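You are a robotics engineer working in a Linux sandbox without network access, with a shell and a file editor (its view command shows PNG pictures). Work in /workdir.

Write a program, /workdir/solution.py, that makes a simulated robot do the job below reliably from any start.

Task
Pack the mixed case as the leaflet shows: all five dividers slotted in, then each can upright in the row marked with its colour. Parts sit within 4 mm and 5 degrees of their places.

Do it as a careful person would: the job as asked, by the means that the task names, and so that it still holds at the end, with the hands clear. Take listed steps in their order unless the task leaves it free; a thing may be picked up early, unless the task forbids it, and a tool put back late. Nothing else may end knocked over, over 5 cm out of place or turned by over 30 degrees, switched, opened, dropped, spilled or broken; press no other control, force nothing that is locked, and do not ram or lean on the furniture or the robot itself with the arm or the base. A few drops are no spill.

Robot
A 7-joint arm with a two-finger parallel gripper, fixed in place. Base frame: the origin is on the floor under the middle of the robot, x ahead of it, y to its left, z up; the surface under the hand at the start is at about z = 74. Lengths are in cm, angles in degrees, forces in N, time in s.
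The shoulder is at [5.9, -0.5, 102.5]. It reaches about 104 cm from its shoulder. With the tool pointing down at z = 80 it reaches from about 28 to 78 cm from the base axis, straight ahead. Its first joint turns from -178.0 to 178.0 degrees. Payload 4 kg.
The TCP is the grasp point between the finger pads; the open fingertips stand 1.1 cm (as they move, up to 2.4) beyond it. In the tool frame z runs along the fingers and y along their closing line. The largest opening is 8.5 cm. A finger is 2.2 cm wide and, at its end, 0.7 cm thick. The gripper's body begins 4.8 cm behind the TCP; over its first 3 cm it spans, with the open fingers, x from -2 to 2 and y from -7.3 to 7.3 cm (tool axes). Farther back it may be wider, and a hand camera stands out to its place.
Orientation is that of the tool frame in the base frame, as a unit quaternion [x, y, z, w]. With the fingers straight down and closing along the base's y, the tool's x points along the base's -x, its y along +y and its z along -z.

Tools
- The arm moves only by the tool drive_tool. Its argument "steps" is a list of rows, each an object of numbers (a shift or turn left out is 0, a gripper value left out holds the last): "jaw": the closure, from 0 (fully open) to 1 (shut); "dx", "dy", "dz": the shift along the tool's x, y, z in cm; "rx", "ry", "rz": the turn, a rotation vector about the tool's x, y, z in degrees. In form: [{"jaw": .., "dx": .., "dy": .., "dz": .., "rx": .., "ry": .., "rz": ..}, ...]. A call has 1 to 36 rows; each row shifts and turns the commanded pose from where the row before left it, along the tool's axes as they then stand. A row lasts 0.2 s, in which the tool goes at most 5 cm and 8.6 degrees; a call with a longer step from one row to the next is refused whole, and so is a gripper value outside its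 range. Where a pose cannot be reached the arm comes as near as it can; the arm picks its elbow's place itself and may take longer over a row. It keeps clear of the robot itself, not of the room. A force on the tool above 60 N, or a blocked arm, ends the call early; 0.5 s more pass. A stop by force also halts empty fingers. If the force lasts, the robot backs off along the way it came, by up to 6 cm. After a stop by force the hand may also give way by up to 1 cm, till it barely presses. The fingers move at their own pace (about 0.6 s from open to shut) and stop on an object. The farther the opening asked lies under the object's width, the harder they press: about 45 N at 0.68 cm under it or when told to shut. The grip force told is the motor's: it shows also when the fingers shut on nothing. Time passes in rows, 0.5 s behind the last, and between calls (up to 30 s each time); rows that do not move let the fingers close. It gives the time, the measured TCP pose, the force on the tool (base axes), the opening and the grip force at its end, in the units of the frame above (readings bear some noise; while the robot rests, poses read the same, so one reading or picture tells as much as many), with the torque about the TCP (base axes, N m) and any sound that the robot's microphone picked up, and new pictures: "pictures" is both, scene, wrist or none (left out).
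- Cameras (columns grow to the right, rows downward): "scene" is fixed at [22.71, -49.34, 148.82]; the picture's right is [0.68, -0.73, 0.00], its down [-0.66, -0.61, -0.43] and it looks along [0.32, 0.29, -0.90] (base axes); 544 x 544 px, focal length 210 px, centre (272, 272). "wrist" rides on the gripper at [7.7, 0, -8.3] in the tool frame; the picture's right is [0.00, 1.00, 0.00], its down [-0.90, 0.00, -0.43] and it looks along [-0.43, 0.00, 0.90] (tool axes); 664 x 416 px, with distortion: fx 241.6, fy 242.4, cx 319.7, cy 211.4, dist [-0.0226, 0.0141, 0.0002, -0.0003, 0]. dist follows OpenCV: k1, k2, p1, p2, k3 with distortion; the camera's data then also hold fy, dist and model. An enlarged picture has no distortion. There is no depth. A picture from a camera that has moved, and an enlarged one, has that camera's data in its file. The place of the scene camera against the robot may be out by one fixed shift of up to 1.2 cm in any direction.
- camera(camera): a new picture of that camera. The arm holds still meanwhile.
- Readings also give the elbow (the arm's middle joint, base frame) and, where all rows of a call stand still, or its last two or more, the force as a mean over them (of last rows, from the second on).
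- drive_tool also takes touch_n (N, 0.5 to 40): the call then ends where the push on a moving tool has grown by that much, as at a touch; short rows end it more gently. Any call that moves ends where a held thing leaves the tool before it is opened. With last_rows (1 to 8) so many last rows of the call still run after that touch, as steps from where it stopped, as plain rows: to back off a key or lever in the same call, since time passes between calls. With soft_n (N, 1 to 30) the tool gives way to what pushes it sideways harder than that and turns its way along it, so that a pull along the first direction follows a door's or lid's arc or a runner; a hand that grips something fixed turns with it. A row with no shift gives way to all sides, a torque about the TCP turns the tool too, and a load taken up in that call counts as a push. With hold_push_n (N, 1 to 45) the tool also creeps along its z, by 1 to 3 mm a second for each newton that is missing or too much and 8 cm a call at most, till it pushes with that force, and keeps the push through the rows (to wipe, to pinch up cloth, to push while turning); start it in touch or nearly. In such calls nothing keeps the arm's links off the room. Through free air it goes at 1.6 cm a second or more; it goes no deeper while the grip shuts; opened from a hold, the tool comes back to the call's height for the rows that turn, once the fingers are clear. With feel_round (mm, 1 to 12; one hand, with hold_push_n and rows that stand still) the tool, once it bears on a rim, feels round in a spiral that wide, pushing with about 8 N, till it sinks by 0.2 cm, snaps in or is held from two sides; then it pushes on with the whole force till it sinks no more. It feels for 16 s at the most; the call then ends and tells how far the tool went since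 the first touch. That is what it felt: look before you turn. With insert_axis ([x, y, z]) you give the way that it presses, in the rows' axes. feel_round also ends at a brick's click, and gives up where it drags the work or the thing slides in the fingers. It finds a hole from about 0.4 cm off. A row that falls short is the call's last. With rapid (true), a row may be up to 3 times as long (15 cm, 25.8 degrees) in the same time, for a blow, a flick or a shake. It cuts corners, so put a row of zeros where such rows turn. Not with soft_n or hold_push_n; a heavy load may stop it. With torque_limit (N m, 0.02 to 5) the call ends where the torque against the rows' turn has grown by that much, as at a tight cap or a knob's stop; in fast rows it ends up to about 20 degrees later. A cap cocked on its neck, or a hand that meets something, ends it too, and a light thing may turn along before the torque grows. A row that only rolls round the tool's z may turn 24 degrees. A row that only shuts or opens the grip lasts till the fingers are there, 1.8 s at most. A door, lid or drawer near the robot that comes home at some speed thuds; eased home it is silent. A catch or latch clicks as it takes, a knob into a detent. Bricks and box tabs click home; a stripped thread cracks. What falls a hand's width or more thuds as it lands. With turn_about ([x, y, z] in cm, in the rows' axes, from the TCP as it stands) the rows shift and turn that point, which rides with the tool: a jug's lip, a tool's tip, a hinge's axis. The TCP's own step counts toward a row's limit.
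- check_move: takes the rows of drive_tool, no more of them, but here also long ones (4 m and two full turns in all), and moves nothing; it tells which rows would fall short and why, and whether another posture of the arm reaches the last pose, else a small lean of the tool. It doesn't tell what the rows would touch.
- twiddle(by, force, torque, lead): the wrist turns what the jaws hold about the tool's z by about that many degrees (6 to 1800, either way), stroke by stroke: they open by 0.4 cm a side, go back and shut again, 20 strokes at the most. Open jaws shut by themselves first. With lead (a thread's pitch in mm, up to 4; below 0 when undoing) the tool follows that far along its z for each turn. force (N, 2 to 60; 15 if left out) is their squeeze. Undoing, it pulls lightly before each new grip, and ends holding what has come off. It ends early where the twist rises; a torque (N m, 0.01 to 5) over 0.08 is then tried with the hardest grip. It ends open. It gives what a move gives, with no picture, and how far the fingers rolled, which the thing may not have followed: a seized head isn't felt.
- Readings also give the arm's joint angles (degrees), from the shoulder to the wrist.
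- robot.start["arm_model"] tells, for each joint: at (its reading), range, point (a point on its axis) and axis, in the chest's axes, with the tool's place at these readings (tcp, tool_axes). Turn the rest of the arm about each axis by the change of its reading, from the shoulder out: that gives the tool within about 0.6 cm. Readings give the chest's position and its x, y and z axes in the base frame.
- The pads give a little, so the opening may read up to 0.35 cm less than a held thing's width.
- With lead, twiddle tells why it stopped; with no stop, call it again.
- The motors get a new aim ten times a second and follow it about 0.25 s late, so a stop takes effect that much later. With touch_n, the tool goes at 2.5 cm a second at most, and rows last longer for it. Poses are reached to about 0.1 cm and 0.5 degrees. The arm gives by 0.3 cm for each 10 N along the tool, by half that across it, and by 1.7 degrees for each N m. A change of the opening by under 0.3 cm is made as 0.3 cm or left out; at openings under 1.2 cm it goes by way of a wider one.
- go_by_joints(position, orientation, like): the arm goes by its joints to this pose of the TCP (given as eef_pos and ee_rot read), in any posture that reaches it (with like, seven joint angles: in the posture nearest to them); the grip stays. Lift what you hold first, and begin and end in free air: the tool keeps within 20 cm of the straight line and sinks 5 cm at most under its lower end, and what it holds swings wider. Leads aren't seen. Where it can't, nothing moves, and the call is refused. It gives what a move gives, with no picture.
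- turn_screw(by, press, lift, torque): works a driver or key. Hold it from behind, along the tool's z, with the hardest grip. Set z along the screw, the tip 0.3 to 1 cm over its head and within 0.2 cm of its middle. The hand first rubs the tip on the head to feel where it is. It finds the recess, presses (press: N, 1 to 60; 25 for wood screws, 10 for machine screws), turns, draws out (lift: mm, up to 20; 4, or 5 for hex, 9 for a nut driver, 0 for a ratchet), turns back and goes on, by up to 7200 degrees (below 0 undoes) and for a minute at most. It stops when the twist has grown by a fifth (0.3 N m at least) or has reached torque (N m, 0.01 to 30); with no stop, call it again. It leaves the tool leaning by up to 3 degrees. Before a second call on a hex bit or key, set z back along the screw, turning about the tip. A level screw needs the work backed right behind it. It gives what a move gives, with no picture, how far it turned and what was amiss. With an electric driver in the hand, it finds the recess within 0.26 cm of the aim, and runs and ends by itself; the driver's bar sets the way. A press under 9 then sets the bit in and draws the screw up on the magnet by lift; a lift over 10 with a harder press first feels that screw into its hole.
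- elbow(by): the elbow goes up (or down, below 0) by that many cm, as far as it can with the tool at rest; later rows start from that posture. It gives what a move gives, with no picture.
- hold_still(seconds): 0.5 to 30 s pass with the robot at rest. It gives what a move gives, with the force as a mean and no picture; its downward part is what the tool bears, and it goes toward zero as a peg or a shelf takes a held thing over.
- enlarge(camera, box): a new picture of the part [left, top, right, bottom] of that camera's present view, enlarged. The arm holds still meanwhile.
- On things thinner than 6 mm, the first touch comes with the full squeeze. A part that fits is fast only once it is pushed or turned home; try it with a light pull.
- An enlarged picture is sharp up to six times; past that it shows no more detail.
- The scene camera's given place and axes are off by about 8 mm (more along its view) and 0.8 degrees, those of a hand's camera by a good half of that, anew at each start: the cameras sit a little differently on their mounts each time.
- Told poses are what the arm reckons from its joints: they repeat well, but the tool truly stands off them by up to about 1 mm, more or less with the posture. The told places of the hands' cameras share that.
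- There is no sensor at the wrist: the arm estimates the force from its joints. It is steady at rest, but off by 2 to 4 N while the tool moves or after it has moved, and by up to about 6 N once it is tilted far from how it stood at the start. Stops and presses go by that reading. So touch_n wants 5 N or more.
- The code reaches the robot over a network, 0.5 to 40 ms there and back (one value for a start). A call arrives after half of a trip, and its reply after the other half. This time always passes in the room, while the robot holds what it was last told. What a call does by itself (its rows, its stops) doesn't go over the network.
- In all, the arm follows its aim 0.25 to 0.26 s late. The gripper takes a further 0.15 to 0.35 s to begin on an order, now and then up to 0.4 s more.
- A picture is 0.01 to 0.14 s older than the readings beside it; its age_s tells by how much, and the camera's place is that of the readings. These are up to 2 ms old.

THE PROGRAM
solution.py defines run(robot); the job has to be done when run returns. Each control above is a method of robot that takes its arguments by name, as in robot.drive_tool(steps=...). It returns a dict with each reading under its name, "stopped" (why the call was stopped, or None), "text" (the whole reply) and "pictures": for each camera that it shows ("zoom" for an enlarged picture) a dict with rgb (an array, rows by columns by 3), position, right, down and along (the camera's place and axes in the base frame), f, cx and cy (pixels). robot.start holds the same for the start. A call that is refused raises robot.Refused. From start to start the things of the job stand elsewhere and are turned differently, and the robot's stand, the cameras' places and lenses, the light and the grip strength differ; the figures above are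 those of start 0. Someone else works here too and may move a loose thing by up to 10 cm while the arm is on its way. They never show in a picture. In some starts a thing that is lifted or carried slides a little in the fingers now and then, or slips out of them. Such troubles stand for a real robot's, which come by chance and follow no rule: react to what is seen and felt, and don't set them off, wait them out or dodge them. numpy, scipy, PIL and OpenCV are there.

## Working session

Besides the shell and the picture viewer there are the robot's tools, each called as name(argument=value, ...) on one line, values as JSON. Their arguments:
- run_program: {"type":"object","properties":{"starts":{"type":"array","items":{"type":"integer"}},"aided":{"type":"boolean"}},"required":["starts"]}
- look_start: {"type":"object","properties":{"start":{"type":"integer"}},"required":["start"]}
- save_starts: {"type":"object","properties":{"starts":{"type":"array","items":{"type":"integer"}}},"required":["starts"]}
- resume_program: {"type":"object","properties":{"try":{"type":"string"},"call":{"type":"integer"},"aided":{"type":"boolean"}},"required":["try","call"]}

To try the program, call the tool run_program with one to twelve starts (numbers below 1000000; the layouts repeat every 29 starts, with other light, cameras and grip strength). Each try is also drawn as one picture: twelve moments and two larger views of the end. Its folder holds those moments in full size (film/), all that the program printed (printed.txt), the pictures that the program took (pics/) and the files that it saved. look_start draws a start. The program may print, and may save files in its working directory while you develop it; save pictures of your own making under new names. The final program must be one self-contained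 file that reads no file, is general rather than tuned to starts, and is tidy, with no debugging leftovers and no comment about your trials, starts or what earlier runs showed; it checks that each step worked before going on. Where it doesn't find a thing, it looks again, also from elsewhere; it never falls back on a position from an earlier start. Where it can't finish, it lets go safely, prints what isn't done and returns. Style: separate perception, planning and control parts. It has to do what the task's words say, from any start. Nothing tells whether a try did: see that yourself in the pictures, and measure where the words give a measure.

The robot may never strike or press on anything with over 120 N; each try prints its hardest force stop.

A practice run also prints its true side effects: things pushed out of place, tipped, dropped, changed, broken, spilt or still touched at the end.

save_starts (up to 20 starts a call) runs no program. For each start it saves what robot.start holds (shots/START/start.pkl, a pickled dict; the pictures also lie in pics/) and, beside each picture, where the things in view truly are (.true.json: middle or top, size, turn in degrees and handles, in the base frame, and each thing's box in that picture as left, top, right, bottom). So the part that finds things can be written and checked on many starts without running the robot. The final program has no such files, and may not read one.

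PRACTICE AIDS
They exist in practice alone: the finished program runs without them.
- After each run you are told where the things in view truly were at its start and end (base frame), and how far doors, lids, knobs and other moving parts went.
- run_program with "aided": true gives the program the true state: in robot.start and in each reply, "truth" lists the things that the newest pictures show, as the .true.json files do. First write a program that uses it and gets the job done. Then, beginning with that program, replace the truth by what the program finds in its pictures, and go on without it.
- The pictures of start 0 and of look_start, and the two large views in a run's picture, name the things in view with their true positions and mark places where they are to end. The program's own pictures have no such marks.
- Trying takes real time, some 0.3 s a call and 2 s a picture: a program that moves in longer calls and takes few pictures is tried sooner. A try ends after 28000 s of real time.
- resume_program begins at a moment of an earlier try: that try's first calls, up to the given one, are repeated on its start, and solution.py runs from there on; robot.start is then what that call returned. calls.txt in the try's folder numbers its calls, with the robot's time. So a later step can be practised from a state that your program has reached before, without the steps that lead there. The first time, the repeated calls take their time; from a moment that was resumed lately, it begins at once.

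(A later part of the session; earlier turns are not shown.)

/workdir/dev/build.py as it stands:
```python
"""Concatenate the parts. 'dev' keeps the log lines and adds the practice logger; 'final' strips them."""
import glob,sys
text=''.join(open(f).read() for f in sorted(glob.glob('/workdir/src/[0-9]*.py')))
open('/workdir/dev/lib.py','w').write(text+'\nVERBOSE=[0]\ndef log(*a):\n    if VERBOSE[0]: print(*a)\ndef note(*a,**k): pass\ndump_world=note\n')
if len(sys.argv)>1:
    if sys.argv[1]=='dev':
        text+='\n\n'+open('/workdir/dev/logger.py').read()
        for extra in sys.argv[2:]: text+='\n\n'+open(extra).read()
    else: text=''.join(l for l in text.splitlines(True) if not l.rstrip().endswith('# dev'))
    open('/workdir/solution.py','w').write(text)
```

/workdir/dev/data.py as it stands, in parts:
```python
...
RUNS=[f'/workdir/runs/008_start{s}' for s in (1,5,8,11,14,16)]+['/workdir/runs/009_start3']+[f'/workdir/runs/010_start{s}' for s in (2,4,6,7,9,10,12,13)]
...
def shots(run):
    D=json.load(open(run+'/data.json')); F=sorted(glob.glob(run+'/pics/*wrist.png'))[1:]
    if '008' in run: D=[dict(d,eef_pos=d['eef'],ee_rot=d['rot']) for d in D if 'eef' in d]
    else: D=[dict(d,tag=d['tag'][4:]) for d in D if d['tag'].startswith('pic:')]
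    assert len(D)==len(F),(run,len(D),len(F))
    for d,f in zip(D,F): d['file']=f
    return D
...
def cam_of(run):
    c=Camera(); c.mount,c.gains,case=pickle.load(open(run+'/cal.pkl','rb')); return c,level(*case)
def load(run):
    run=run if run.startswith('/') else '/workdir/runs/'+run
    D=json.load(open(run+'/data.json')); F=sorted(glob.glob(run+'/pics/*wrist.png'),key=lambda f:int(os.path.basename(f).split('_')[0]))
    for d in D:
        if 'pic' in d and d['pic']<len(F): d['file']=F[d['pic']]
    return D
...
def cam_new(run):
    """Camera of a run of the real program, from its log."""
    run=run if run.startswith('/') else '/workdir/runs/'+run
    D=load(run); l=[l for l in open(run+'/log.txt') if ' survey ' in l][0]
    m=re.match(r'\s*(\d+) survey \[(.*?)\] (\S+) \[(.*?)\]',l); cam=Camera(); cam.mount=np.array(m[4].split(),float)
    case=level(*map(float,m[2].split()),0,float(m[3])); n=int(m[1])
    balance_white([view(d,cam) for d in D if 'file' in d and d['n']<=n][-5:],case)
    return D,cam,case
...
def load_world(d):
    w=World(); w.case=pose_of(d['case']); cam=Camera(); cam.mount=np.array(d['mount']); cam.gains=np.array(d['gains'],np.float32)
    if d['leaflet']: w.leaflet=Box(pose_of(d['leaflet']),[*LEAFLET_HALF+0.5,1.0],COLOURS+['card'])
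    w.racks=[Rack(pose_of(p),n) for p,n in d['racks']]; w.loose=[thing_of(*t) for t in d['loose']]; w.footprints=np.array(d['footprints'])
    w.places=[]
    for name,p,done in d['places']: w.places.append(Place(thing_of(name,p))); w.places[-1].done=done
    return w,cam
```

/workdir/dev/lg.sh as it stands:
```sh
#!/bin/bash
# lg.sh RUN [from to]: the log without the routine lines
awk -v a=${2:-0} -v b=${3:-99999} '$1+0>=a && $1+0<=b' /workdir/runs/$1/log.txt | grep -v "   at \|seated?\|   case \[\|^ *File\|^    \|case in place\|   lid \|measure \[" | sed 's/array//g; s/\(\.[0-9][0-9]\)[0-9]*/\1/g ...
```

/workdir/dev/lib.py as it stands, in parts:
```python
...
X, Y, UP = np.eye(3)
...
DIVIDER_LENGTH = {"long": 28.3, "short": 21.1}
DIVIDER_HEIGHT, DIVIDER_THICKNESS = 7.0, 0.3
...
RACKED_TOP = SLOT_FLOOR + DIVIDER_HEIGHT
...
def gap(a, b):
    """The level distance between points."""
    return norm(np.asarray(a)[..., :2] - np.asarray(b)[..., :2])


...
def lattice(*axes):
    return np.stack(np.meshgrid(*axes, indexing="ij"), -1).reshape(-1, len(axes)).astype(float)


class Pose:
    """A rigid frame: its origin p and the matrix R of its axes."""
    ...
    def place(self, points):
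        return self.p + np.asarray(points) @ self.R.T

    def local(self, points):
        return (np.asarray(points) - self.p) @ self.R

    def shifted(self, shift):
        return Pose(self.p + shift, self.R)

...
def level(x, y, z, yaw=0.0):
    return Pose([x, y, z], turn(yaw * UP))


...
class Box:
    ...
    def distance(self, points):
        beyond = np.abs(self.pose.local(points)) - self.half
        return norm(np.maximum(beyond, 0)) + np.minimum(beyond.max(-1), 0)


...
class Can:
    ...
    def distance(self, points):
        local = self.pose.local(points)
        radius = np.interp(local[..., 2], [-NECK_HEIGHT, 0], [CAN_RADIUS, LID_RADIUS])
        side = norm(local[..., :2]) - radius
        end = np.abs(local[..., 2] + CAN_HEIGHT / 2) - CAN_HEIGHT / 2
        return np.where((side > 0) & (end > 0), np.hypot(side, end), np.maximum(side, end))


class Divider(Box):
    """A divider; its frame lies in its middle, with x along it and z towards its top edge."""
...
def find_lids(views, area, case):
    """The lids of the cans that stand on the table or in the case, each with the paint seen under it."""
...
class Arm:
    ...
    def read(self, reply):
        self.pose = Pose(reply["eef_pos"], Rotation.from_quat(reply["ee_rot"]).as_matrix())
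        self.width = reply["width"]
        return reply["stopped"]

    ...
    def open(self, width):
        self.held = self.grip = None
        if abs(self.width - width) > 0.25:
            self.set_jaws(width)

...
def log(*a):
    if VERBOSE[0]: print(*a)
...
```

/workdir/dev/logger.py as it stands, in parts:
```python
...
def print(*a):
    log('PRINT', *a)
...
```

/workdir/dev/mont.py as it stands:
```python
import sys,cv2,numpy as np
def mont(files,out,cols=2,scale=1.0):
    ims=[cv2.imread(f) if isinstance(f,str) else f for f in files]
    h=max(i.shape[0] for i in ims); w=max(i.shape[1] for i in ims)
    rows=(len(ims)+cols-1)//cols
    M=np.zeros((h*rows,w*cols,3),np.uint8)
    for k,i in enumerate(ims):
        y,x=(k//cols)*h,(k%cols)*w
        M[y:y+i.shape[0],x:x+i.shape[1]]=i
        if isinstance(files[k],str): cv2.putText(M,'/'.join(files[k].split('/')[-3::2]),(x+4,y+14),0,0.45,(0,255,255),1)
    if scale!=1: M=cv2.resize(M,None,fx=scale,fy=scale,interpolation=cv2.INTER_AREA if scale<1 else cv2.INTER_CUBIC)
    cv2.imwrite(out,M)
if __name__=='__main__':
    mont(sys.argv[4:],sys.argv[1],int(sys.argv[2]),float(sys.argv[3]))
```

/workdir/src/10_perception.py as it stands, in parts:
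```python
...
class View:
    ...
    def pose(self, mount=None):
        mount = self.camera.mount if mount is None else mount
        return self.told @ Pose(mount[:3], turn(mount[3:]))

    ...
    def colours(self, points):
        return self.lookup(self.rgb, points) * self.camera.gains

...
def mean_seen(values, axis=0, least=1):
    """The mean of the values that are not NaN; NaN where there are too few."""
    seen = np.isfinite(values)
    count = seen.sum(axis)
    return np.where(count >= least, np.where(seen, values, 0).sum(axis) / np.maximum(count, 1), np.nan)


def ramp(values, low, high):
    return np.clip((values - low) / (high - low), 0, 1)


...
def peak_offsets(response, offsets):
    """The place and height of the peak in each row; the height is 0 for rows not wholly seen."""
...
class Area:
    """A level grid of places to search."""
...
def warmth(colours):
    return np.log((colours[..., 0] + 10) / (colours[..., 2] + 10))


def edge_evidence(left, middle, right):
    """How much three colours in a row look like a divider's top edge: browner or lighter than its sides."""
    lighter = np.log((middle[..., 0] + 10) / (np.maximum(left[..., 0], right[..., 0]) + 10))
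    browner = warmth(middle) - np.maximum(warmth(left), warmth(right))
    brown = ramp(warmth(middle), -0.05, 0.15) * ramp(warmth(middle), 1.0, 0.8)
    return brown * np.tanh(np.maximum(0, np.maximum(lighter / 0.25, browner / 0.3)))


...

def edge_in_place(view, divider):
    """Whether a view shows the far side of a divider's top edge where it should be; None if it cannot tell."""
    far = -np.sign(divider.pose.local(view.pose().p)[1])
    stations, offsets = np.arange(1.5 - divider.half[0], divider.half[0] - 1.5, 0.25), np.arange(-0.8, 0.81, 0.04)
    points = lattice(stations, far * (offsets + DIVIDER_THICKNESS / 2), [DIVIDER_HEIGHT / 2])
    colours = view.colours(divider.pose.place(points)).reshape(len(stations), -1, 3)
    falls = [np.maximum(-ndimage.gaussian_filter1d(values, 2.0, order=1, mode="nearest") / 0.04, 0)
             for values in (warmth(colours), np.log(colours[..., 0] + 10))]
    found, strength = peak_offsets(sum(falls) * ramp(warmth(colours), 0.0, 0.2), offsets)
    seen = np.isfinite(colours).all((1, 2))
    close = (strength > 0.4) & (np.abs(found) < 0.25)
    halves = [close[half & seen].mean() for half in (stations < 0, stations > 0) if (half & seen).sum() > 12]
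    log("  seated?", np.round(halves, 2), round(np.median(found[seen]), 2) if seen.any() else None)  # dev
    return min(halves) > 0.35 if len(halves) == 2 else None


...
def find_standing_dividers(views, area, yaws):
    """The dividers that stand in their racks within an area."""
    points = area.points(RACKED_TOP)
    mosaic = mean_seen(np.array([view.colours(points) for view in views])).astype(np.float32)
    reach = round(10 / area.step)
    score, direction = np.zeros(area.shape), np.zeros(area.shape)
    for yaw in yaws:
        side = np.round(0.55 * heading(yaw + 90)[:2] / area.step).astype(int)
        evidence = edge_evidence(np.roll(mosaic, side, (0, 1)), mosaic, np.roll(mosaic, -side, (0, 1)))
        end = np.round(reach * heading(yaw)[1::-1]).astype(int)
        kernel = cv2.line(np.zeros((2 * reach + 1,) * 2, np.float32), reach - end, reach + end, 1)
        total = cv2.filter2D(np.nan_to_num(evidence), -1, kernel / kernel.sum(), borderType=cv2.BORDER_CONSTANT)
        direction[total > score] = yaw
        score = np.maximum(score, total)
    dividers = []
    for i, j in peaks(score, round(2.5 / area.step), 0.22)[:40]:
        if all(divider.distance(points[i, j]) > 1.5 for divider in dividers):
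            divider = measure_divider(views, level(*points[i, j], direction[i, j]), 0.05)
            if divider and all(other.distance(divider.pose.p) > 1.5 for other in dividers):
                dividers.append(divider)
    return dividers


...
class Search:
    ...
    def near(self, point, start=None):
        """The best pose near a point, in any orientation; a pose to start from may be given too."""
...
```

View /tmp/m.png

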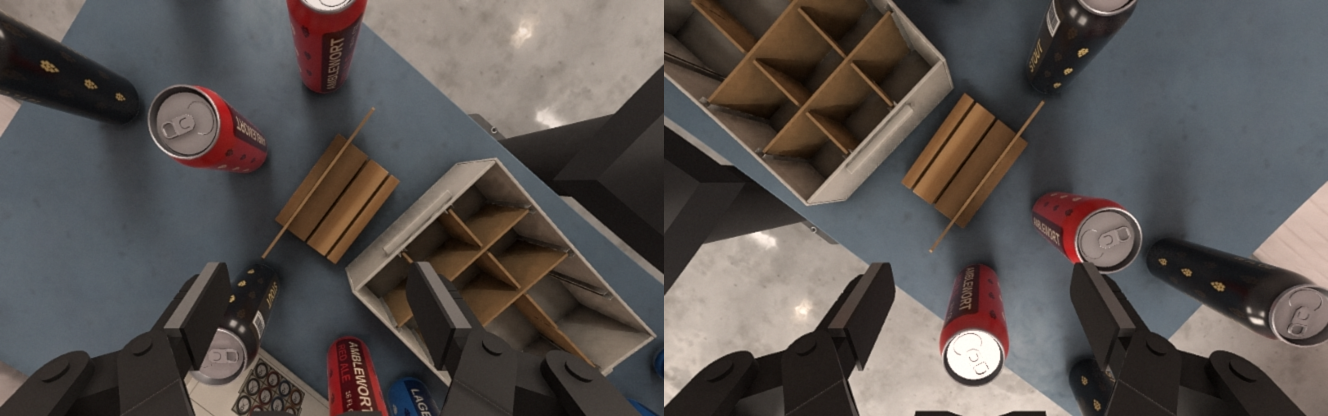

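```bash
cd /workdir && cat > dev/t23.py <<'EOF'
"""Cache of first surveys (views, truth) and close pairs, for the standing-divider detector."""
from data import *
def surveys():
    for run in RUNS:
        try: cam,case=cam_of(run)
        except Exception: continue
        D=shots(run); yield run,[d for d in D[:12]],cam
    for run in sorted(glob.glob('/workdir/runs/01[25789]*')+glob.glob('/workdir/runs/02*')):
        try: D=load(run)
        except Exception: continue
        S=[d for d in D if d.get('note')=='survey']
        if not S: continue
        cam=load_world(S[0])[1] if 'mount' in S[0] else cam_new(run)[1]
        yield run,[d for d in D if 'file' in d and 0<d['n']][:12],cam
if __name__=='__main__':
    import lib
    for run,P,cam in surveys():
        V=[view(d,cam) for d in P]; T=list({tuple(t['centre']):t for d in P for t in (d.get('truth') or []) if 'div' in t['name']}.values())
        if len(T)!=5: continue
        lib.STAT=[]; F=find_standing_dividers(V,Area((20,-60),(80,55),0.2),np.arange(0,180,2)); out=[]
        for t in T:
            f=[x for x in F if x.distance(np.array(t['centre']))<0.6]
            st=[s for s in lib.STAT if abs(s[0].local(t['centre'])[1])<0.6]
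            e=level(*t['centre'],t['yaw']).local(f[0].middle) if f else None
            out.append(('%s%s %.1f %.2f'%(t['name'][0],f[0].kind[0],e[0],e[1]) if f else 'MISS')+(' sh%.2f e%.2f m%.2f'%st[0][1:] if st else ''))
        false=[s[1] for s in lib.STAT if all(abs(s[0].local(t['centre'])[1])>0.6 for t in T)]
        print(run[14:],*out,len(F),'false %.2f'%max(false+[0]),sep='|')
EOF
python3 - <<'EOF'
p='/workdir/src/10_perception.py'; s=open(p).read()
a=s.index('def edge_evidence'); b=s.index('def edge_in_place')
new='''def brownness(colours):
    return ramp(warmth(colours), -0.05, 0.15) * ramp(warmth(colours), 1.0, 0.8)


def standing_out(middle, *sides):
    """How much a colour looks like a divider's top edge: browner or lighter than those at its sides."""
    lighter = np.log((middle[..., 0] + 10) / (np.max(sides, 0)[..., 0] + 10))
    browner = warmth(middle) - warmth(np.array(sides)).max(0)
    return brownness(middle) * np.tanh(np.maximum(0, np.maximum(lighter / 0.25, browner / 0.3)))


def edge_evidence(near, middle, far, slant):
    """How much three colours in a row look like a top edge; at a slant its near side is the divider's face."""
    return standing_out(middle, near, far) * (1 - slant) + standing_out(middle, far) * slant


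def slot_evidence(near, middle, far, slant):
    """How much three colours in a row look like a slot in a rack: darker than the wood at its sides."""
    darker = np.log((np.minimum(near[..., 0], far[..., 0]) + 10) / (middle[..., 0] + 10))
    return np.minimum(brownness(near), brownness(far)) * np.tanh(np.maximum(darker, 0) / 0.6) * (1 - slant)


def line_evidence(views, line, stations, offsets, evidence):
    """For each view, the evidence at stations along a level frame's x axis and at offsets across it."""
    responses = []
    for view in views:
        eye = line.local(view.pose().p)
        strips = [view.colours(line.place(lattice(stations, offsets + math.copysign(0.4, eye[1]) * side, [0])))
                  for side in (1, 0, -1)]
        responses.append(evidence(*strips, 0.7 * ramp(abs(eye[1]) / eye[2], 0.08, 0.2)))
    return np.reshape(responses, (len(views), len(stations), len(offsets)))


def trace_line(views, line, half_length, evidence=edge_evidence):
    """Refine a level frame whose x axis lies near a top edge or a slot; gives it and the share seen."""
    stations, offsets = np.arange(-half_length, half_length + 0.01, 0.25), np.arange(-0.8, 0.81, 0.04)
    for _ in range(2):
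        response = mean_seen(line_evidence(views, line, stations, offsets, evidence))
        response = ndimage.gaussian_filter1d(response, 2.5, mode="nearest")
        found, strength = peak_offsets(response, offsets)
        fit = optimize.least_squares(lambda x: strength * (x[0] + x[1] * stations - found), [0, 0],
                                     loss="cauchy", f_scale=0.06)
        line = line @ level(0, fit.x[0], 0, math.degrees(math.atan(fit.x[1])))
    close = (strength > 0.2) & (np.abs(fit.x[0] + fit.x[1] * stations - found) < 0.15)
    return line, close.sum() / max(20, np.isfinite(response).all(1).sum())


def measure_divider(views, line, least_sharpness):
    """The standing divider whose top edge lies near a frame's x axis and ends sharply enough, or None."""
    line, share = trace_line(views, line, 10)
    step = 0.05
    stations = np.arange(-22, 22, step)
    cover = mean_seen(line_evidence(views, line, stations, np.zeros(1), edge_evidence))[:, 0]
    covered = np.cumsum(np.nan_to_num(np.clip(cover / max(np.nanmedian(cover[np.abs(stations) < 8]), 0.2), 0, 1) - 0.5)) * step
    points = line.place(lattice(stations, [-0.6, 0, 0.6], [0])).reshape(-1, 3, 3)
    left, middle, right = np.clip(warmth(np.moveaxis([view.colours(points) for view in views], 2, 0)), -0.5, 0.6)
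    presence = mean_seen(middle - np.minimum(left, right))
    rise = np.nan_to_num(ndimage.gaussian_filter1d(presence, 7, order=1, mode="nearest")) / step
    options = []
    for kind, chamfers in itertools.product(DIVIDER_LENGTH, np.arange(0.2, 1.4, 0.1)):
        span = round((DIVIDER_LENGTH[kind] - chamfers) / step)
        ends = np.sqrt(np.maximum(rise[:-span], 0) * np.maximum(-rise[span:], 0))
        score = ends + 0.3 * (covered[span:] - covered[:-span])
        best = score.argmax()
        options.append((score[best], ends[best], kind, stations[best] + span * step / 2))
    _, sharpness, kind, centre = max(options)
    STAT.append((line, share, sharpness, np.diff(sorted(max(o[0] for o in options if o[2] == k) for k in DIVIDER_LENGTH))[0])) if "STAT" in globals() else None  # dev
    if share < 0.6 or sharpness < least_sharpness:
        return None
    line, _ = trace_line(views, line @ Pose(centre * X), DIVIDER_LENGTH[kind] / 2 - 1)
    return Divider(kind, line.shifted(-DIVIDER_HEIGHT / 2 * UP))


'''
s=s[:a]+new+s[b:]
s=s.replace('''        evidence = edge_evidence(np.roll(mosaic, side, (0, 1)), mosaic, np.roll(mosaic, -side, (0, 1)))
''','''        left, right = np.roll(mosaic, side, (0, 1)), np.roll(mosaic, -side, (0, 1))
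        evidence = np.maximum(edge_evidence(left, mosaic, right, 0.3), edge_evidence(right, mosaic, left, 0.3))
''')
open(p,'w').write(s)
EOF
time python3 dev/t23.py
```

```text
008_start1|ll 0.1 0.11 sh0.95 e0.42 m0.85|ll 0.1 0.08 sh0.95 e0.37 m0.86|ss 0.2 0.15 sh1.00 e0.29 m1.19|ss 0.2 0.16 sh1.00 e0.27 m1.17|ss 0.0 0.16 sh0.99 e0.42 m1.23|5|false 0.36
008_start5|ll -0.0 0.05 sh0.91 e0.40 m0.86|ll 0.0 0.07 sh0.99 e0.40 m0.99|ss 0.1 0.04 sh0.99 e0.33 m1.19|ss 0.1 0.01 sh1.00 e0.28 m0.88|ss -0.0 0.07 sh0.95 e0.38 m1.21|5|false 0.43
008_start8|ll -0.0 -0.09 sh0.95 e0.39 m0.52|ll 0.0 -0.06 sh0.98 e0.38 m0.80|ss -0.0 0.02 sh1.00 e0.31 m0.99|ss -0.0 -0.02 sh1.00 e0.21 m0.92|ss -0.0 -0.04 sh0.99 e0.37 m1.05|5|false 0.28
008_start11|ll 0.2 -0.06 sh0.94 e0.43 m0.69|ll 0.2 -0.04 sh0.96 e0.41 m1.06|ss 0.1 0.12 sh1.00 e0.36 m1.24|ss 0.0 0.11 sh1.00 e0.28 m1.13|ss 0.2 0.13 sh0.98 e0.16 m0.98|5|false 0.32
008_start14|ll 0.2 0.02 sh0.95 e0.38 m0.71|ll 0.2 0.03 sh0.96 e0.32 m0.84|ss 0.2 -0.02 sh1.00 e0.28 m1.04|ss 0.2 -0.01 sh1.00 e0.22 m0.82|ss 0.5 0.01 sh1.00 e0.17 m0.80|5|false 0.32
008_start16|ll 0.1 0.04 sh0.95 e0.40 m0.71|ll 0.1 0.03 sh0.94 e0.37 m0.96|ss -0.1 0.11 sh1.00 e0.23 m1.09|ss -0.1 0.09 sh1.00 e0.21 m1.09|ss 0.1 0.11 sh1.00 e0.39 m1.09|5|false 0.38
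009_start3|ll 0.1 -0.07 sh0.94 e0.43 m0.74|ll 0.0 -0.05 sh0.98 e0.44 m1.20|ss 0.1 0.03 sh1.00 e0.35 m1.09|ss 0.2 0.00 sh1.00 e0.21 m0.86|ss 0.2 0.00 sh0.99 e0.31 m1.08|5|false 0.42
010_start2|ll -0.2 0.07 sh0.94 e0.48 m1.03|ll -0.2 0.09 sh0.96 e0.42 m1.18|ss -0.1 0.06 sh0.99 e0.36 m1.27|ss -0.0 0.05 sh1.00 e0.30 m1.20|ss -0.2 0.06 sh0.98 e0.39 m1.33|5|false 0.44
010_start6|ll -0.1 -0.12 sh0.94 e0.52 m0.91|ll -0.1 -0.09 sh1.00 e0.45 m1.07|ss -0.1 -0.13 sh0.95 e0.24 m0.83|ss -0.0 -0.14 sh1.00 e0.24 m1.04|ss -0.0 -0.13 sh1.00 e0.45 m0.83|5|false 0.28
010_start7|ll 0.1 0.02 sh0.96 e0.45 m0.83|ll 0.1 0.03 sh0.96 e0.39 m0.92|ss -0.0 -0.07 sh1.00 e0.29 m1.17|ss -0.1 -0.08 sh1.00 e0.30 m1.19|ss -0.1 -0.08 sh1.00 e0.47 m1.33|5|false 0.41
010_start10|ll 0.0 0.05 sh0.94 e0.50 m1.06|ll 0.1 0.09 sh1.00 e0.41 m1.05|ss 0.1 0.08 sh0.98 e0.32 m0.74|ss 0.1 0.08 sh1.00 e0.30 m0.91|ss 0.5 0.09 sh0.99 e0.15 m0.81|5|false 0.37
017_start1|ll 0.0 0.10 sh0.95 e0.46 m0.75|ll 0.1 0.10 sh0.98 e0.43 m0.96|ss 0.2 0.18 sh1.00 e0.31 m1.20|ss 0.2 0.19 sh1.00 e0.28 m1.17|ss 0.0 0.21 sh0.99 e0.36 m1.22|5|false 0.33
018_start4|ll -0.0 -0.11 sh0.90 e0.39 m0.93|ll -0.0 -0.15 sh0.91 e0.38 m0.96|ss 0.1 -0.06 sh1.00 e0.30 m1.14|ss 0.1 -0.06 sh1.00 e0.18 m0.98|ss -0.0 -0.02 sh1.00 e0.17 m0.98|5|false 0.16
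018_start5|ll -0.1 0.04 sh0.89 e0.45 m0.98|ll 0.0 0.04 sh0.96 e0.46 m1.10|ss 0.1 0.03 sh0.99 e0.39 m1.19|ss 0.1 0.00 sh1.00 e0.32 m1.00|ss 0.0 0.03 sh0.91 e0.41 m1.19|5|false 0.37
019_start1|ll 0.0 0.13 sh0.94 e0.43 m0.75|ll 0.1 0.13 sh0.94 e0.39 m0.79|ss 0.2 0.18 sh0.99 e0.31 m1.20|ss 0.2 0.17 sh1.00 e0.28 m1.18|ss -0.0 0.18 sh1.00 e0.36 m1.21|5|false 0.48
019_start10|ll 0.0 0.05 sh0.95 e0.40 m1.04|ll 0.1 0.07 sh1.00 e0.38 m1.03|ss 0.1 0.06 sh0.99 e0.30 m0.85|ss 0.1 0.07 sh1.00 e0.27 m0.90|ss -0.2 0.07 sh1.00 e0.15 m0.80|5|false 0.26
019_start11|ll 0.2 -0.09 sh0.94 e0.42 m0.87|ll 0.2 -0.06 sh1.00 e0.43 m1.12|ss -0.0 0.06 sh1.00 e0.32 m1.23|ss -0.0 0.08 sh1.00 e0.28 m1.17|ss 0.1 0.12 sh0.88 e0.25 m1.08|5|false 0.57
019_start12|ll 0.0 0.00 sh0.94 e0.45 m1.02|ll 0.1 0.01 sh0.98 e0.43 m0.98|ss 0.1 0.06 sh1.00 e0.27 m1.14|ss -0.0 0.06 sh1.00 e0.25 m1.00|ss 0.0 0.09 sh1.00 e0.28 m0.93|5|false 0.43
019_start13|ll 0.2 0.04 sh0.93 e0.37 m0.75|ll 0.1 -0.05 sh0.93 e0.39 m0.83|ss 0.1 -0.00 sh1.00 e0.31 m0.92|ss 0.0 -0.01 sh0.99 e0.25 m1.01|ss -0.4 0.01 sh0.99 e0.10 m0.79|5|false 0.19
019_start14|ll 0.2 0.06 sh0.95 e0.42 m0.83|ll 0.2 0.09 sh0.94 e0.32 m0.77|ss 0.3 0.06 sh0.99 e0.30 m1.07|ss 0.2 0.04 sh1.00 e0.24 m0.84|ss -0.5 0.05 sh0.99 e0.09 m0.69|5|false 0.52
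019_start2|ll -0.2 0.09 sh0.93 e0.43 m1.02|ll -0.3 0.10 sh0.96 e0.38 m1.11|ss -0.1 0.06 sh0.99 e0.36 m1.25|ss -0.1 0.04 sh1.00 e0.29 m1.16|ss -0.2 0.05 sh0.99 e0.37 m1.26|5|false 0.38
019_start6|ll -0.1 -0.11 sh0.90 e0.44 m0.91|ll -0.1 -0.10 sh0.98 e0.41 m1.09|ss -0.1 -0.13 sh0.99 e0.24 m0.71|ss -0.0 -0.15 sh1.00 e0.22 m0.99|ss -0.1 -0.15 sh1.00 e0.39 m0.86|5|false 0.22
019_start8|ll 0.0 -0.09 sh0.95 e0.38 m0.80|ll 0.0 -0.07 sh1.00 e0.43 m0.95|ss -0.0 0.02 sh1.00 e0.30 m1.01|ss -0.1 -0.04 sh1.00 e0.26 m0.74|ss 0.0 -0.07 sh1.00 e0.39 m1.02|5|false 0.35
019_start9|ll 0.1 0.11 sh0.91 e0.35 m0.52|ll 0.1 0.12 sh0.99 e0.39 m0.79|ss -0.1 0.06 sh1.00 e0.35 m1.22|ss -0.1 0.06 sh1.00 e0.30 m1.17|ss 0.1 0.10 sh0.91 e0.31 m1.21|5|false 0.43
real	1m17.996s
user	1m16.038s
sys	0m0.988s
```

```bash
cd /workdir && sed -i 's/if share < 0.6 or sharpness/if share < 0.7 or sharpness/' src/10_perception.py && cat > dev/t22.py <<'EOF'
"""Margins of the close measurement of standing dividers."""
from data import *
import lib
lib.STAT=[]; R=[]
for run in sorted(sum([glob.glob('/workdir/runs/'+a+'*') for a in sys.argv[1:]],[])):
    D=load(run); S=[d for d in D if d.get('note')=='survey'][0]
    cam=load_world(S)[1] if 'mount' in S else cam_new(run)[1]
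    P=[d for d in D if 'file' in d and 'measure_divider' in d['by']]
    for a,b in list(zip(P[::2],P[1::2]))[:9]:
        V=[view(a,cam),view(b,cam)]; mid=(V[0].pose().p+V[1].pose().p)/2
        T=[t for t in a['truth']+b['truth'] if 'div' in t['name'] and t['tilt']<3 and t['centre'][2]>78.1]
        if not T: continue
        t=min(T,key=lambda t:gap(t['centre'],mid)); line=level(*t['centre'][:2],RACKED_TOP,t['yaw'])
        r=lib.measure_divider(V,line@level(0.5,0.2,0,0.5),0); s=lib.STAT[-1]
        e=line.local(r.middle) if r else [9,9]; R.append([*s[1:],e[0],e[1]])
        if not r or r.kind[0]!=t['name'][0] or s[2]<0.4 or s[3]<0.8: print(run[14:],a['n'],t['name'],r and r.kind,np.array(R[-1]))
R=np.array(R); print(len(R),'min',R.min(0),'max',R.max(0),'sd',R.std(0))
EOF
python3 dev/t22.py 017 018 019; W=170 dev/lg.sh 019_start8 36 186 | head -40
```

```text
019_start14 100 short divider short [1.   0.52 0.73 0.2  0.01]
019_start14 124 short divider short [1.   0.55 0.34 0.2  0.05]
019_start14 162 short divider short [1.   0.56 0.49 0.1  0.09]
019_start2 100 short divider short [0.99 0.34 0.38 0.2  0.12]
019_start2 124 short divider short [0.98 0.34 0.42 0.1  0.11]
62 min [ 0.95  0.34  0.34 -0.2  -0.15] max [1.   0.61 1.53 0.2  0.17] sd [0.01 0.05 0.27 0.09 0.08]
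 36 DROP long divider row 11 of 21 [51.04, 11.71, 93.61]
 37 PRINT Looking again: the long divider slipped out of the fingers.
 64 search long divider [(np.float64(0.61), ([48.27, 5.67, 79.48])), (np.float64(0.41), ([49.43, 4.13, 78.72]))]
 72 examine long divider 0.76 [48.28 5.6 79.42] yaw -53 tilt 98 4
 72 survey [48.38 -2.16] 97.14 [-0.18 -0.12 1.13 0.21 0.02 0.07] [85.42 -4.24 86.86] [0, 0, 0, 0, 0] strays [('long divider', ([48.28, 5.6 , 79.42]))] missing []
 72 RIGHT long divider [48.28 5.6 79.42]
 80 examine long divider 0.76 [48.29 5.66 79.5 ] yaw -53 tilt 99 4
 84 rack 1.0 [0.01 0.11 0. ] -0.33
 84 pick long divider [48.29 5.66 79.5 ] grip [1.7 0.1 0. ] 7.0 8.5 False 1.27 tool (([-17.03, -21.92, 0. ]), -58.12) -> [50.55 18.63 88.95] [-1. 0. 0.] (([45. , -0.31, 0
 88 grip 7.0
 92 SEAT 1.89
 96 SEAT 1.85
 99 SEAT 1.86
102 SEAT 1.85
106 SEAT 1.84
110 SEAT 1.88
113 SEAT 1.85
117 SEAT 1.85
120 RIGHT long divider [50.55 18.63 88.95]
129 examine long divider 0.59 [50.65 26.19 83.88] yaw 89 tilt 91 4
133 rack 0.33 [0. 0. 0.] 0.0
133 pick long divider [50.65 26.19 83.88] grip [ 9.1 -0.1 0. ] 7.0 8.5 False 2.35 tool (([-18.67, -0.39, 0. ]), 88.89) -> [50.55 18.63 88.95] [1. 0. 0.] (([45. , -0.31, 0
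137 grip 7.0
142 SEAT 2.21
146 SEAT 2.21
150 SEAT 2.21
154 SEAT 2.19
157 SEAT 2.22
160 SEAT 2.23
164 SEAT 2.2
167 SEAT 2.22
170 RIGHT long divider [50.55 18.63 88.95]
179 examine long divider 0.35 [49.84 13.96 82.68] yaw 86 tilt 88 4
183 rack 1.0 [0.01 0.05 0. ] -0.32
183 pick long divider [49.84 13.96 82.68] grip [3.18 0. 3.65] 0.3 8.1 False 1.7 tool (([-11.64, -59.24, 0. ]), 64.82) -> [50.55 18.68 78.3 ] [0. 0. 1.] (([ 0.19, 15. , -0
186 PRINT Looking again: the arm did not arrive (out of reach).
```

```bash
cd /workdir && W=200 dev/lg.sh 019_start10 170 650 | grep -v "search\|survey\|FILL\|RIGHT" | awk '/SEAT/{printf "%s ",$3; next}{print}' | cut -c1-230; W=150 dev/lg.sh 019_start9 36 100 | head
```

```text
170 DROP short divider row 9 of 17 [33.88, -6.6, 93.6]
171 PRINT Looking again: the short divider slipped out of the fingers.
206 examine short divider 0.19 [43.25 -7.61 82.75] yaw 159 tilt 51 4
214 examine short divider 0.35 [ 41.35 -10.6 81.84] yaw -179 tilt 4 4
218 rack 1.0 [ 0. -0.05 0. ] -0.1
218 pick short divider [ 41.35 -10.6 81.84] grip [-0.63 0. 3.65] 0.3 2.4 False 0.0 tool (([-4.08, 14.77, 0. ]), 0.49) -> [48.52 20.81 78.3 ] [0. 0. 1.] (([ 0.56, 14.99, -0. ]), -2.12)
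223 grip 0.27
2.44 2.47 2.48 2.47 2.48 2.48 2.47 0.47 259 pick short divider [48.52 20.84 78.3 ] grip [0. 0. 2.94] 0.3 2.0 False 0.0 tool (([ 0., -0., 0.]), -1.79) -> [40.85 5.27 77.9 ] [0. 0. 1.] (([ 0., -0., 0.]), 1.29)
264 grip 0.27
265 DROP short divider row 2 of 10 [46.08, 15.99, 93.31]
266 PRINT Looking again: the short divider slipped out of the fingers.
301 examine short divider 0.53 [47.08 15.64 79.46] yaw -1 tilt 43 4
309 examine short divider 0.59 [47.08 15.62 79.47] yaw -1 tilt 43 4
313 rack 1.0 [-0. 0.03 0. ] 0.05
313 pick short divider [47.08 15.62 79.47] grip [7.95 0. 2.35] 0.3 2.4 False 0.73 tool (([42.64, 15.99, -0. ]), 5.05) -> [48.41 17.41 78.3 ] [0. 0. 1.] (([ 0.46, 14.99, -0. ]), -1.75)
318 grip 0.31
-0.05 330 pick short divider [48.41 17.4 78.3 ] grip [0. 0. 2.94] 0.3 2.0 False 0.0 tool (([ 0., -0., 0.]), -1.67) -> [40.83 5.28 77.9 ] [0. 0. 1.] (([ 0., -0., 0.]), 1.30)
335 grip 0.27
336 DROP short divider row 3 of 10 [45.76, 13.3, 93.6]
337 PRINT Looking again: the short divider slipped out of the fingers.
372 examine short divider 0.65 [48.82 20.99 76.92] yaw -2 tilt 89 4
380 examine short divider 0.73 [48.82 21.04 77.01] yaw -2 tilt 89 4
380 pick short divider [48.82 21.04 77.01] grip [ 0. -1.49 0. ] 7.0 8.5 True 2.35 tool (([ 0.98, -0.25, 0. ]), -1.76) -> [42.01 -1.91 81.95] [ 0. -1. 0.] (([ 0., -0., 0.]), 1.34)
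385 grip 6.66
387 PRINT Looking again: the short divider is not where it was seen.
421 examine short divider 0.67 [49.05 21.47 76.94] yaw 177 tilt 90 4
429 examine short divider 0.67 [48.96 21.5 76.92] yaw 178 tilt 89 4
429 pick short divider [48.96 21.5 76.92] grip [0. 1.49 0. ] 7.0 8.5 True 2.35 tool (([ 0.57, 0.14, -0. ]), -2.43) -> [42.01 -1.9 81.95] [0. 1. 0.] (([ 0., -0., 0.]), 1.33)
434 grip 6.66
436 PRINT Looking again: the short divider is not where it was seen.
470 examine short divider 0.67 [49.14 21.79 76.82] yaw 178 tilt 90 4
478 examine short divider 0.67 [49.09 21.83 76.78] yaw -2 tilt 91 4
478 pick short divider [49.09 21.83 76.78] grip [ 0. -1.49 0. ] 7.0 8.5 True 2.35 tool (([-0.69, 0.06, 0. ]), -2.43) -> [40.02 -1.95 81.95] [ 0. -1. 0.] (([ 0., -0., 0.]), 1.29)
483 grip 7.0
-0.33 500 examine short divider 0.3 [40.24 -1.79 81.99] yaw -179 tilt 92 4
504 rack 1.0 [ 0. -1.15 0. ] -0.02
504 pick short divider [40.24 -1.79 81.99] grip [-1.88 0.11 0. ] 7.0 8.5 False 1.27 tool (([-2.53, 38.19, 0. ]), 0.89) -> [48.55 21.95 85.35] [-1. 0. 0.] (([54.98, -1.62, 0. ]), 88.31)
508 grip 7.0
2.35 2.32 2.33 2.3 2.33 2.32 2.33 2.32 551 examine short divider 0.56 [48.81 20.97 78.49] yaw 86 tilt 91 4
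555 rack 1.0 [0.01 0.02 0. ] -0.14
555 pick short divider [48.81 20.97 78.49] grip [-5.48 -0.11 0. ] 7.0 8.5 False 1.81 tool (([11.49, -1.9 , 0. ]), 86.75) -> [ 41.87 -28.83 85.35] [-1. 0. 0.] (([-54.87, 3.78, 0. ]), 86.05)
559 grip 7.0
2.07 2.02 2.07 2.07 2.05 2.04 2.03 2.02 602 examine short divider 0.49 [ 41.63 -33.05 86.37] yaw 87 tilt 90 4
606 rack 1.0 [-0. 0. 0.] 0.02
606 pick short divider [ 41.63 -33.05 86.37] grip [-10.87 0. 3.02] 0.3 2.4 False 0.92 tool (([ 17.81, -47.26, 0. ]), -14.24) -> [ 39.38 -28.66 78.3 ] [0. 0. 1.] (([ -3.08, -44.89, 0. ]), -183.92)
611 grip 0.27
-0.11 622 pick short divider [ 39.51 -28.92 78.3 ] grip [-0.63 0. 2.85] 0.3 2.0 False 0.6 tool (([ -1.13, -14.96, 0. ]), -4.31) -> [40.86 5.27 77.9 ] [0. 0. 1.] (([ 0.34, -15. , 0. ]), 1.29)
627 grip 0.27
-0.03 642 Traceback (most recent call last):
642 END 1158.3 cpu 94 pics 180
 36 DROP long divider row 15 of 19 [53.48, -5.05, 93.51]
 37 PRINT Looking again: the long divider slipped out of the fingers.
 64 search long divider [(np.float64(0.71), ([55.8 , -3.9 , 78.72]))]
 72 examine long divider 0.88 [55.78 -4.02 78.73] yaw -105 tilt 93 4
 72 survey [50.58 -6.94] 85.81 [-0. -0.29 1.47 -0.45 -0.11 -0.12] [ 87.42 -14. 86.86] [0, 0, 0, 0, 0] strays [('long divider', ([55.78, -4.02, 78.73])
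 72 RIGHT long divider [55.78 -4.02 78.73]
 72 FILL long divider [ 0. -3.6]
 76 PRINT Looking again: no part that is left can be moved.
```

```bash
cd /workdir && f(){ W=260 dev/lg.sh $@ | grep -v "FILL\|RIGHT" | sed 's/np.float64//g; s/survey.*strays/survey strays/; s/[()]//g' | awk '/SEAT/{printf "seat %s ",$3; next}{print}' | cut -c1-200; }; echo == 1; f 019_start1 221 310; f 019_start1 529 680 | tail -14; echo == 11; f 019_start11 340 480
```

```text
== 1
221 DROP blue can row 7 of 19 [47.22, 13.06, 97.02]
222 PRINT Looking again: the blue can slipped out of the fingers.
249 survey strays [] missing []
249 pick blue can [47.2 19.55 89.7 ] grip [-0. -0. -3.1] 6.6 8.5 False 0.0 tool [ 0., -0., 0.], -105.0 -> [53.76 -5.19 90.1 ] [0. 0. 1.] [ 0., -0., 0.], -127.44
251 PRINT Looking again: the blue can is not where it was seen.
277 search blue can [0.24, [47.45, 17.75, 84.09]]
285 ends [np.float320.38, None]
285 examine blue can 0.57 [47.73 17.18 84.83] yaw 164 tilt 1 4
285 survey strays ['blue can', [47.73, 17.18, 84.83]] missing []
293 ends [None, np.float320.26]
293 examine blue can 0.53 [47.79 17.22 84.9 ] yaw 54 tilt 1 4
293 pick blue can [47.84 17.12 92.75] grip [-0. -0. -7.85] 6.6 8.5 False 0.0 tool [-44.93, -20.03, 0. ], -65.89 -> [53.17 26.03 89.7 ] [0. 0. 1.] [-43.3, -25. , 0. ], -60.00
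297 grip 6.53
seat 0.22 304 pick blue can [53.17 26.03 89.7 ] grip [-0. -0. -3.1] 6.6 8.5 False 0.0 tool [ 0., -0., 0.], -105.0 -> [53.74 -5.18 90.1 ] [0. 0. 1.] [ 0., -0., 0.], -127.42
310 grip 6.6
580 PRINT Looking again: the black can slipped out of the fingers.
607 search red can []
607 search black can [0.3, [42.76, 0.36, 80.79], 0.21, [50.19, -7.99, 92.41], 0.1, [27.16, 0.4 , 89.6 ], 0.05, [51.62, 63.92, 82.94]]
615 ends [np.float320.17, None]
615 examine black can 0.18 [43.06 1.3 81.94] yaw -106 tilt 66 4
631 search red can []
631 survey strays ['black can', [43.06, 1.3 , 81.94]] missing ['red can']
631 PRINT Looking again: no part that is left can be moved.
657 search black can [0.3, [42.78, 0.36, 80.85], 0.2, [50.15, -7.97, 92.38], 0.1, [27.13, 0.37, 89.57], 0.04, [54.68, 62.46, 85.75]]
665 ends [np.float320.17, None]
665 examine black can 0.2 [43.13 1.24 81.91] yaw -67 tilt 66 4
665 survey strays ['black can', [43.13, 1.24, 81.91]] missing ['red can']
666 PRINT Not packed: red can, black can.
666 END 1289.2 cpu 128 pics 207
== 11
340 DROP blue can row 3 of 16 [51.59, 20.64, 95.36]
341 PRINT Looking again: the blue can slipped out of the fingers.
368 search blue can [0.47, [41.45, 19.85, 77.25]]
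376 ends [np.float320.09, np.float320.39]
376 examine blue can 0.62 [41.38 19.87 77.35] yaw 119 tilt 91 4
376 survey strays ['blue can', [41.38, 19.87, 77.35]] missing []
376 PRINT Looking again: row 19 steps farther than a row can; nothing moved.
402 search blue can [0.47, [41.46, 19.93, 77.27]]
410 ends [np.float320.09, np.float320.32]
410 examine blue can 0.64 [41.37 19.89 77.32] yaw 119 tilt 91 4
410 survey strays ['blue can', [41.37, 19.89, 77.32]] missing []
410 PRINT Looking again: row 19 steps farther than a row can; nothing moved.
436 search blue can [0.48, [41.49, 19.92, 77.22]]
444 ends [np.float320.11, np.float320.40]
444 examine blue can 0.63 [41.4 19.89 77.31] yaw 120 tilt 90 4
444 survey strays ['blue can', [41.4 , 19.89, 77.31]] missing []
444 PRINT Looking again: row 19 steps farther than a row can; nothing moved.
470 search blue can [0.46, [41.42, 19.88, 77.27]]
478 ends [np.float320.28, np.float320.11]
478 examine blue can 0.65 [41.35 19.84 77.35] yaw 119 tilt 91 4
478 survey strays ['blue can', [41.35, 19.84, 77.35]] missing []
478 PRINT Looking again: row 19 steps farther than a row can; nothing moved.
```

```bash
cd /workdir && grep "survey" runs/019_start1/log.txt | tail -3 | cut -c1-200; python3 - <<'EOF'
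import sys; sys.path.insert(0,'/workdir/dev')
from data import *
D=load('019_start1'); S=[d for d in D if d.get('note')=='survey']
for s in S[-3:]: w,cam=load_world(s); print(s['n'],[(t.name,t.middle) for t in w.loose])
P=[d for d in D if 'file' in d and 631<d['n']<=657]
print({tuple(t['centre']) for d in P for t in d['truth'] if 'stout' in t['name']})
V=[view(d,cam) for d in P]
print([(l,p) for l,p in find_lids(V,Area((18, -88), (98, 72), 0.2), w.case)])
mont([cv2.imread(d['file']) for d in P[-4:-2]],'/tmp/m.png',2)
EOF
f(){ W=260 dev/lg.sh $@ | grep -v "FILL\|RIGHT" | sed 's/np.float64//g; s/np.float32//g; s/survey.*strays/survey strays/; s/[()]//g' | awk '/SEAT/{printf "seat %s ",$3; next}{print}' | cut -c1-200; }; echo == 14;  f 019_start14 300 400
```

```text
573 survey [50.17 -5.66] 7.6 [-0.54  0.19 -0.   -0.3   0.15 -0.15] [81.42 -3.5  86.86] [1, 1, 1, 1, 1, 1, 1, 1, 1, 1, 1, 1, 1, 0, 1, 1, 0] strays [] missing ['red can']
631 survey [50.18 -5.65] 7.62 [-0.54  0.19 -0.   -0.3   0.15 -0.15] [81.42 -3.5  86.86] [1, 1, 1, 1, 1, 1, 1, 1, 1, 1, 1, 1, 1, 0, 1, 1, 0] strays [('black can', array([43.06,  1.3 , 81.94]))] missing
665 survey [50.18 -5.65] 7.64 [-0.54  0.19 -0.   -0.3   0.15 -0.15] [81.42 -3.5  86.86] [1, 1, 1, 1, 1, 1, 1, 1, 1, 1, 1, 1, 1, 0, 1, 1, 0] strays [('black can', array([43.13,  1.24, 81.91]))] missing
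573 [('black can', array([ 52.82, -37.85,  81.85]))]
631 [('black can', array([43.06,  1.3 , 81.94]))]
665 [('black can', array([43.13,  1.24, 81.91]))]
{(40.3, -14.5, 82.2)}
[(array([52.72,  1.98, 90.1 ]), array([0.  , 0.78, 0.  , 0.14])), (array([39.55, -6.97, 90.1 ]), array([0.  , 0.  , 0.3 , 0.65])), (array([59.9,  2.8, 90.1]), array([0.9, 0. , 0. , 0. ])), (array([ 61.77, -11.4 ,  90.1 ]), array([0.89, 0.  , 0.  , 0.01])), (array([ 54.77, -12.42,  90.1 ]), array([0.  , 0.13, 0.  , 0.79])), (array([60.92, -4.12, 90.1 ]), array([0.47, 0.  , 0.  , 0.35])), (array([ 40.27, -14.35,  90.1 ]), array([0.  , 0.  , 0.02, 0.91]))]
== 14
300 DROP blue can row 15 of 17 [33.07, -12.55, 107.98]
301 PRINT Looking again: the blue can slipped out of the fingers.
328 search blue can [0.36, [ 29.93, -23.55, 84.29]]
336 ends [0.27, 0.09]
336 examine blue can 0.48 [ 29.98 -23.53 84.23] yaw -9 tilt 89 4
336 survey strays ['blue can', [ 29.98, -23.53, 84.23]] missing []
344 ends [0.25, 0.08]
344 examine blue can 0.47 [ 30.04 -23.51 84.2 ] yaw -9 tilt 89 4
344 pick blue can [ 28.7 -31.24 84.38] grip [-0. -0. -7.85] 6.6 8.5 False 0.0 tool [ 36.82, -15.09, 0. ], -95.92 -> [ 29.57 -42.9 89.7 ] [0. 0. 1.] [-50., 0., 0.], -90.00
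348 PRINT Looking again: the blue can is not where it was seen.
374 search blue can [0.36, [ 30.07, -23.09, 84.33]]
382 ends [0.24, 0.05]
382 examine blue can 0.46 [ 30.04 -23.07 84.21] yaw -1 tilt 90 4
382 survey strays ['blue can', [ 30.04, -23.07, 84.21]] missing []
390 ends [0.03, 0.23]
390 examine blue can 0.46 [ 30.15 -23.05 84.16] yaw -9 tilt 90 4
390 pick blue can [ 28.93 -30.8 84.13] grip [-0. -0. -7.85] 6.6 8.5 False 0.0 tool [ 38.51, -14.9 , 0. ], -95.14 -> [31.07 15.6 89.7 ] [0. 0. 1.] [-25. , -43.3, 0. ], -30.00
394 PRINT Looking again: the blue can is not where it was seen.
```

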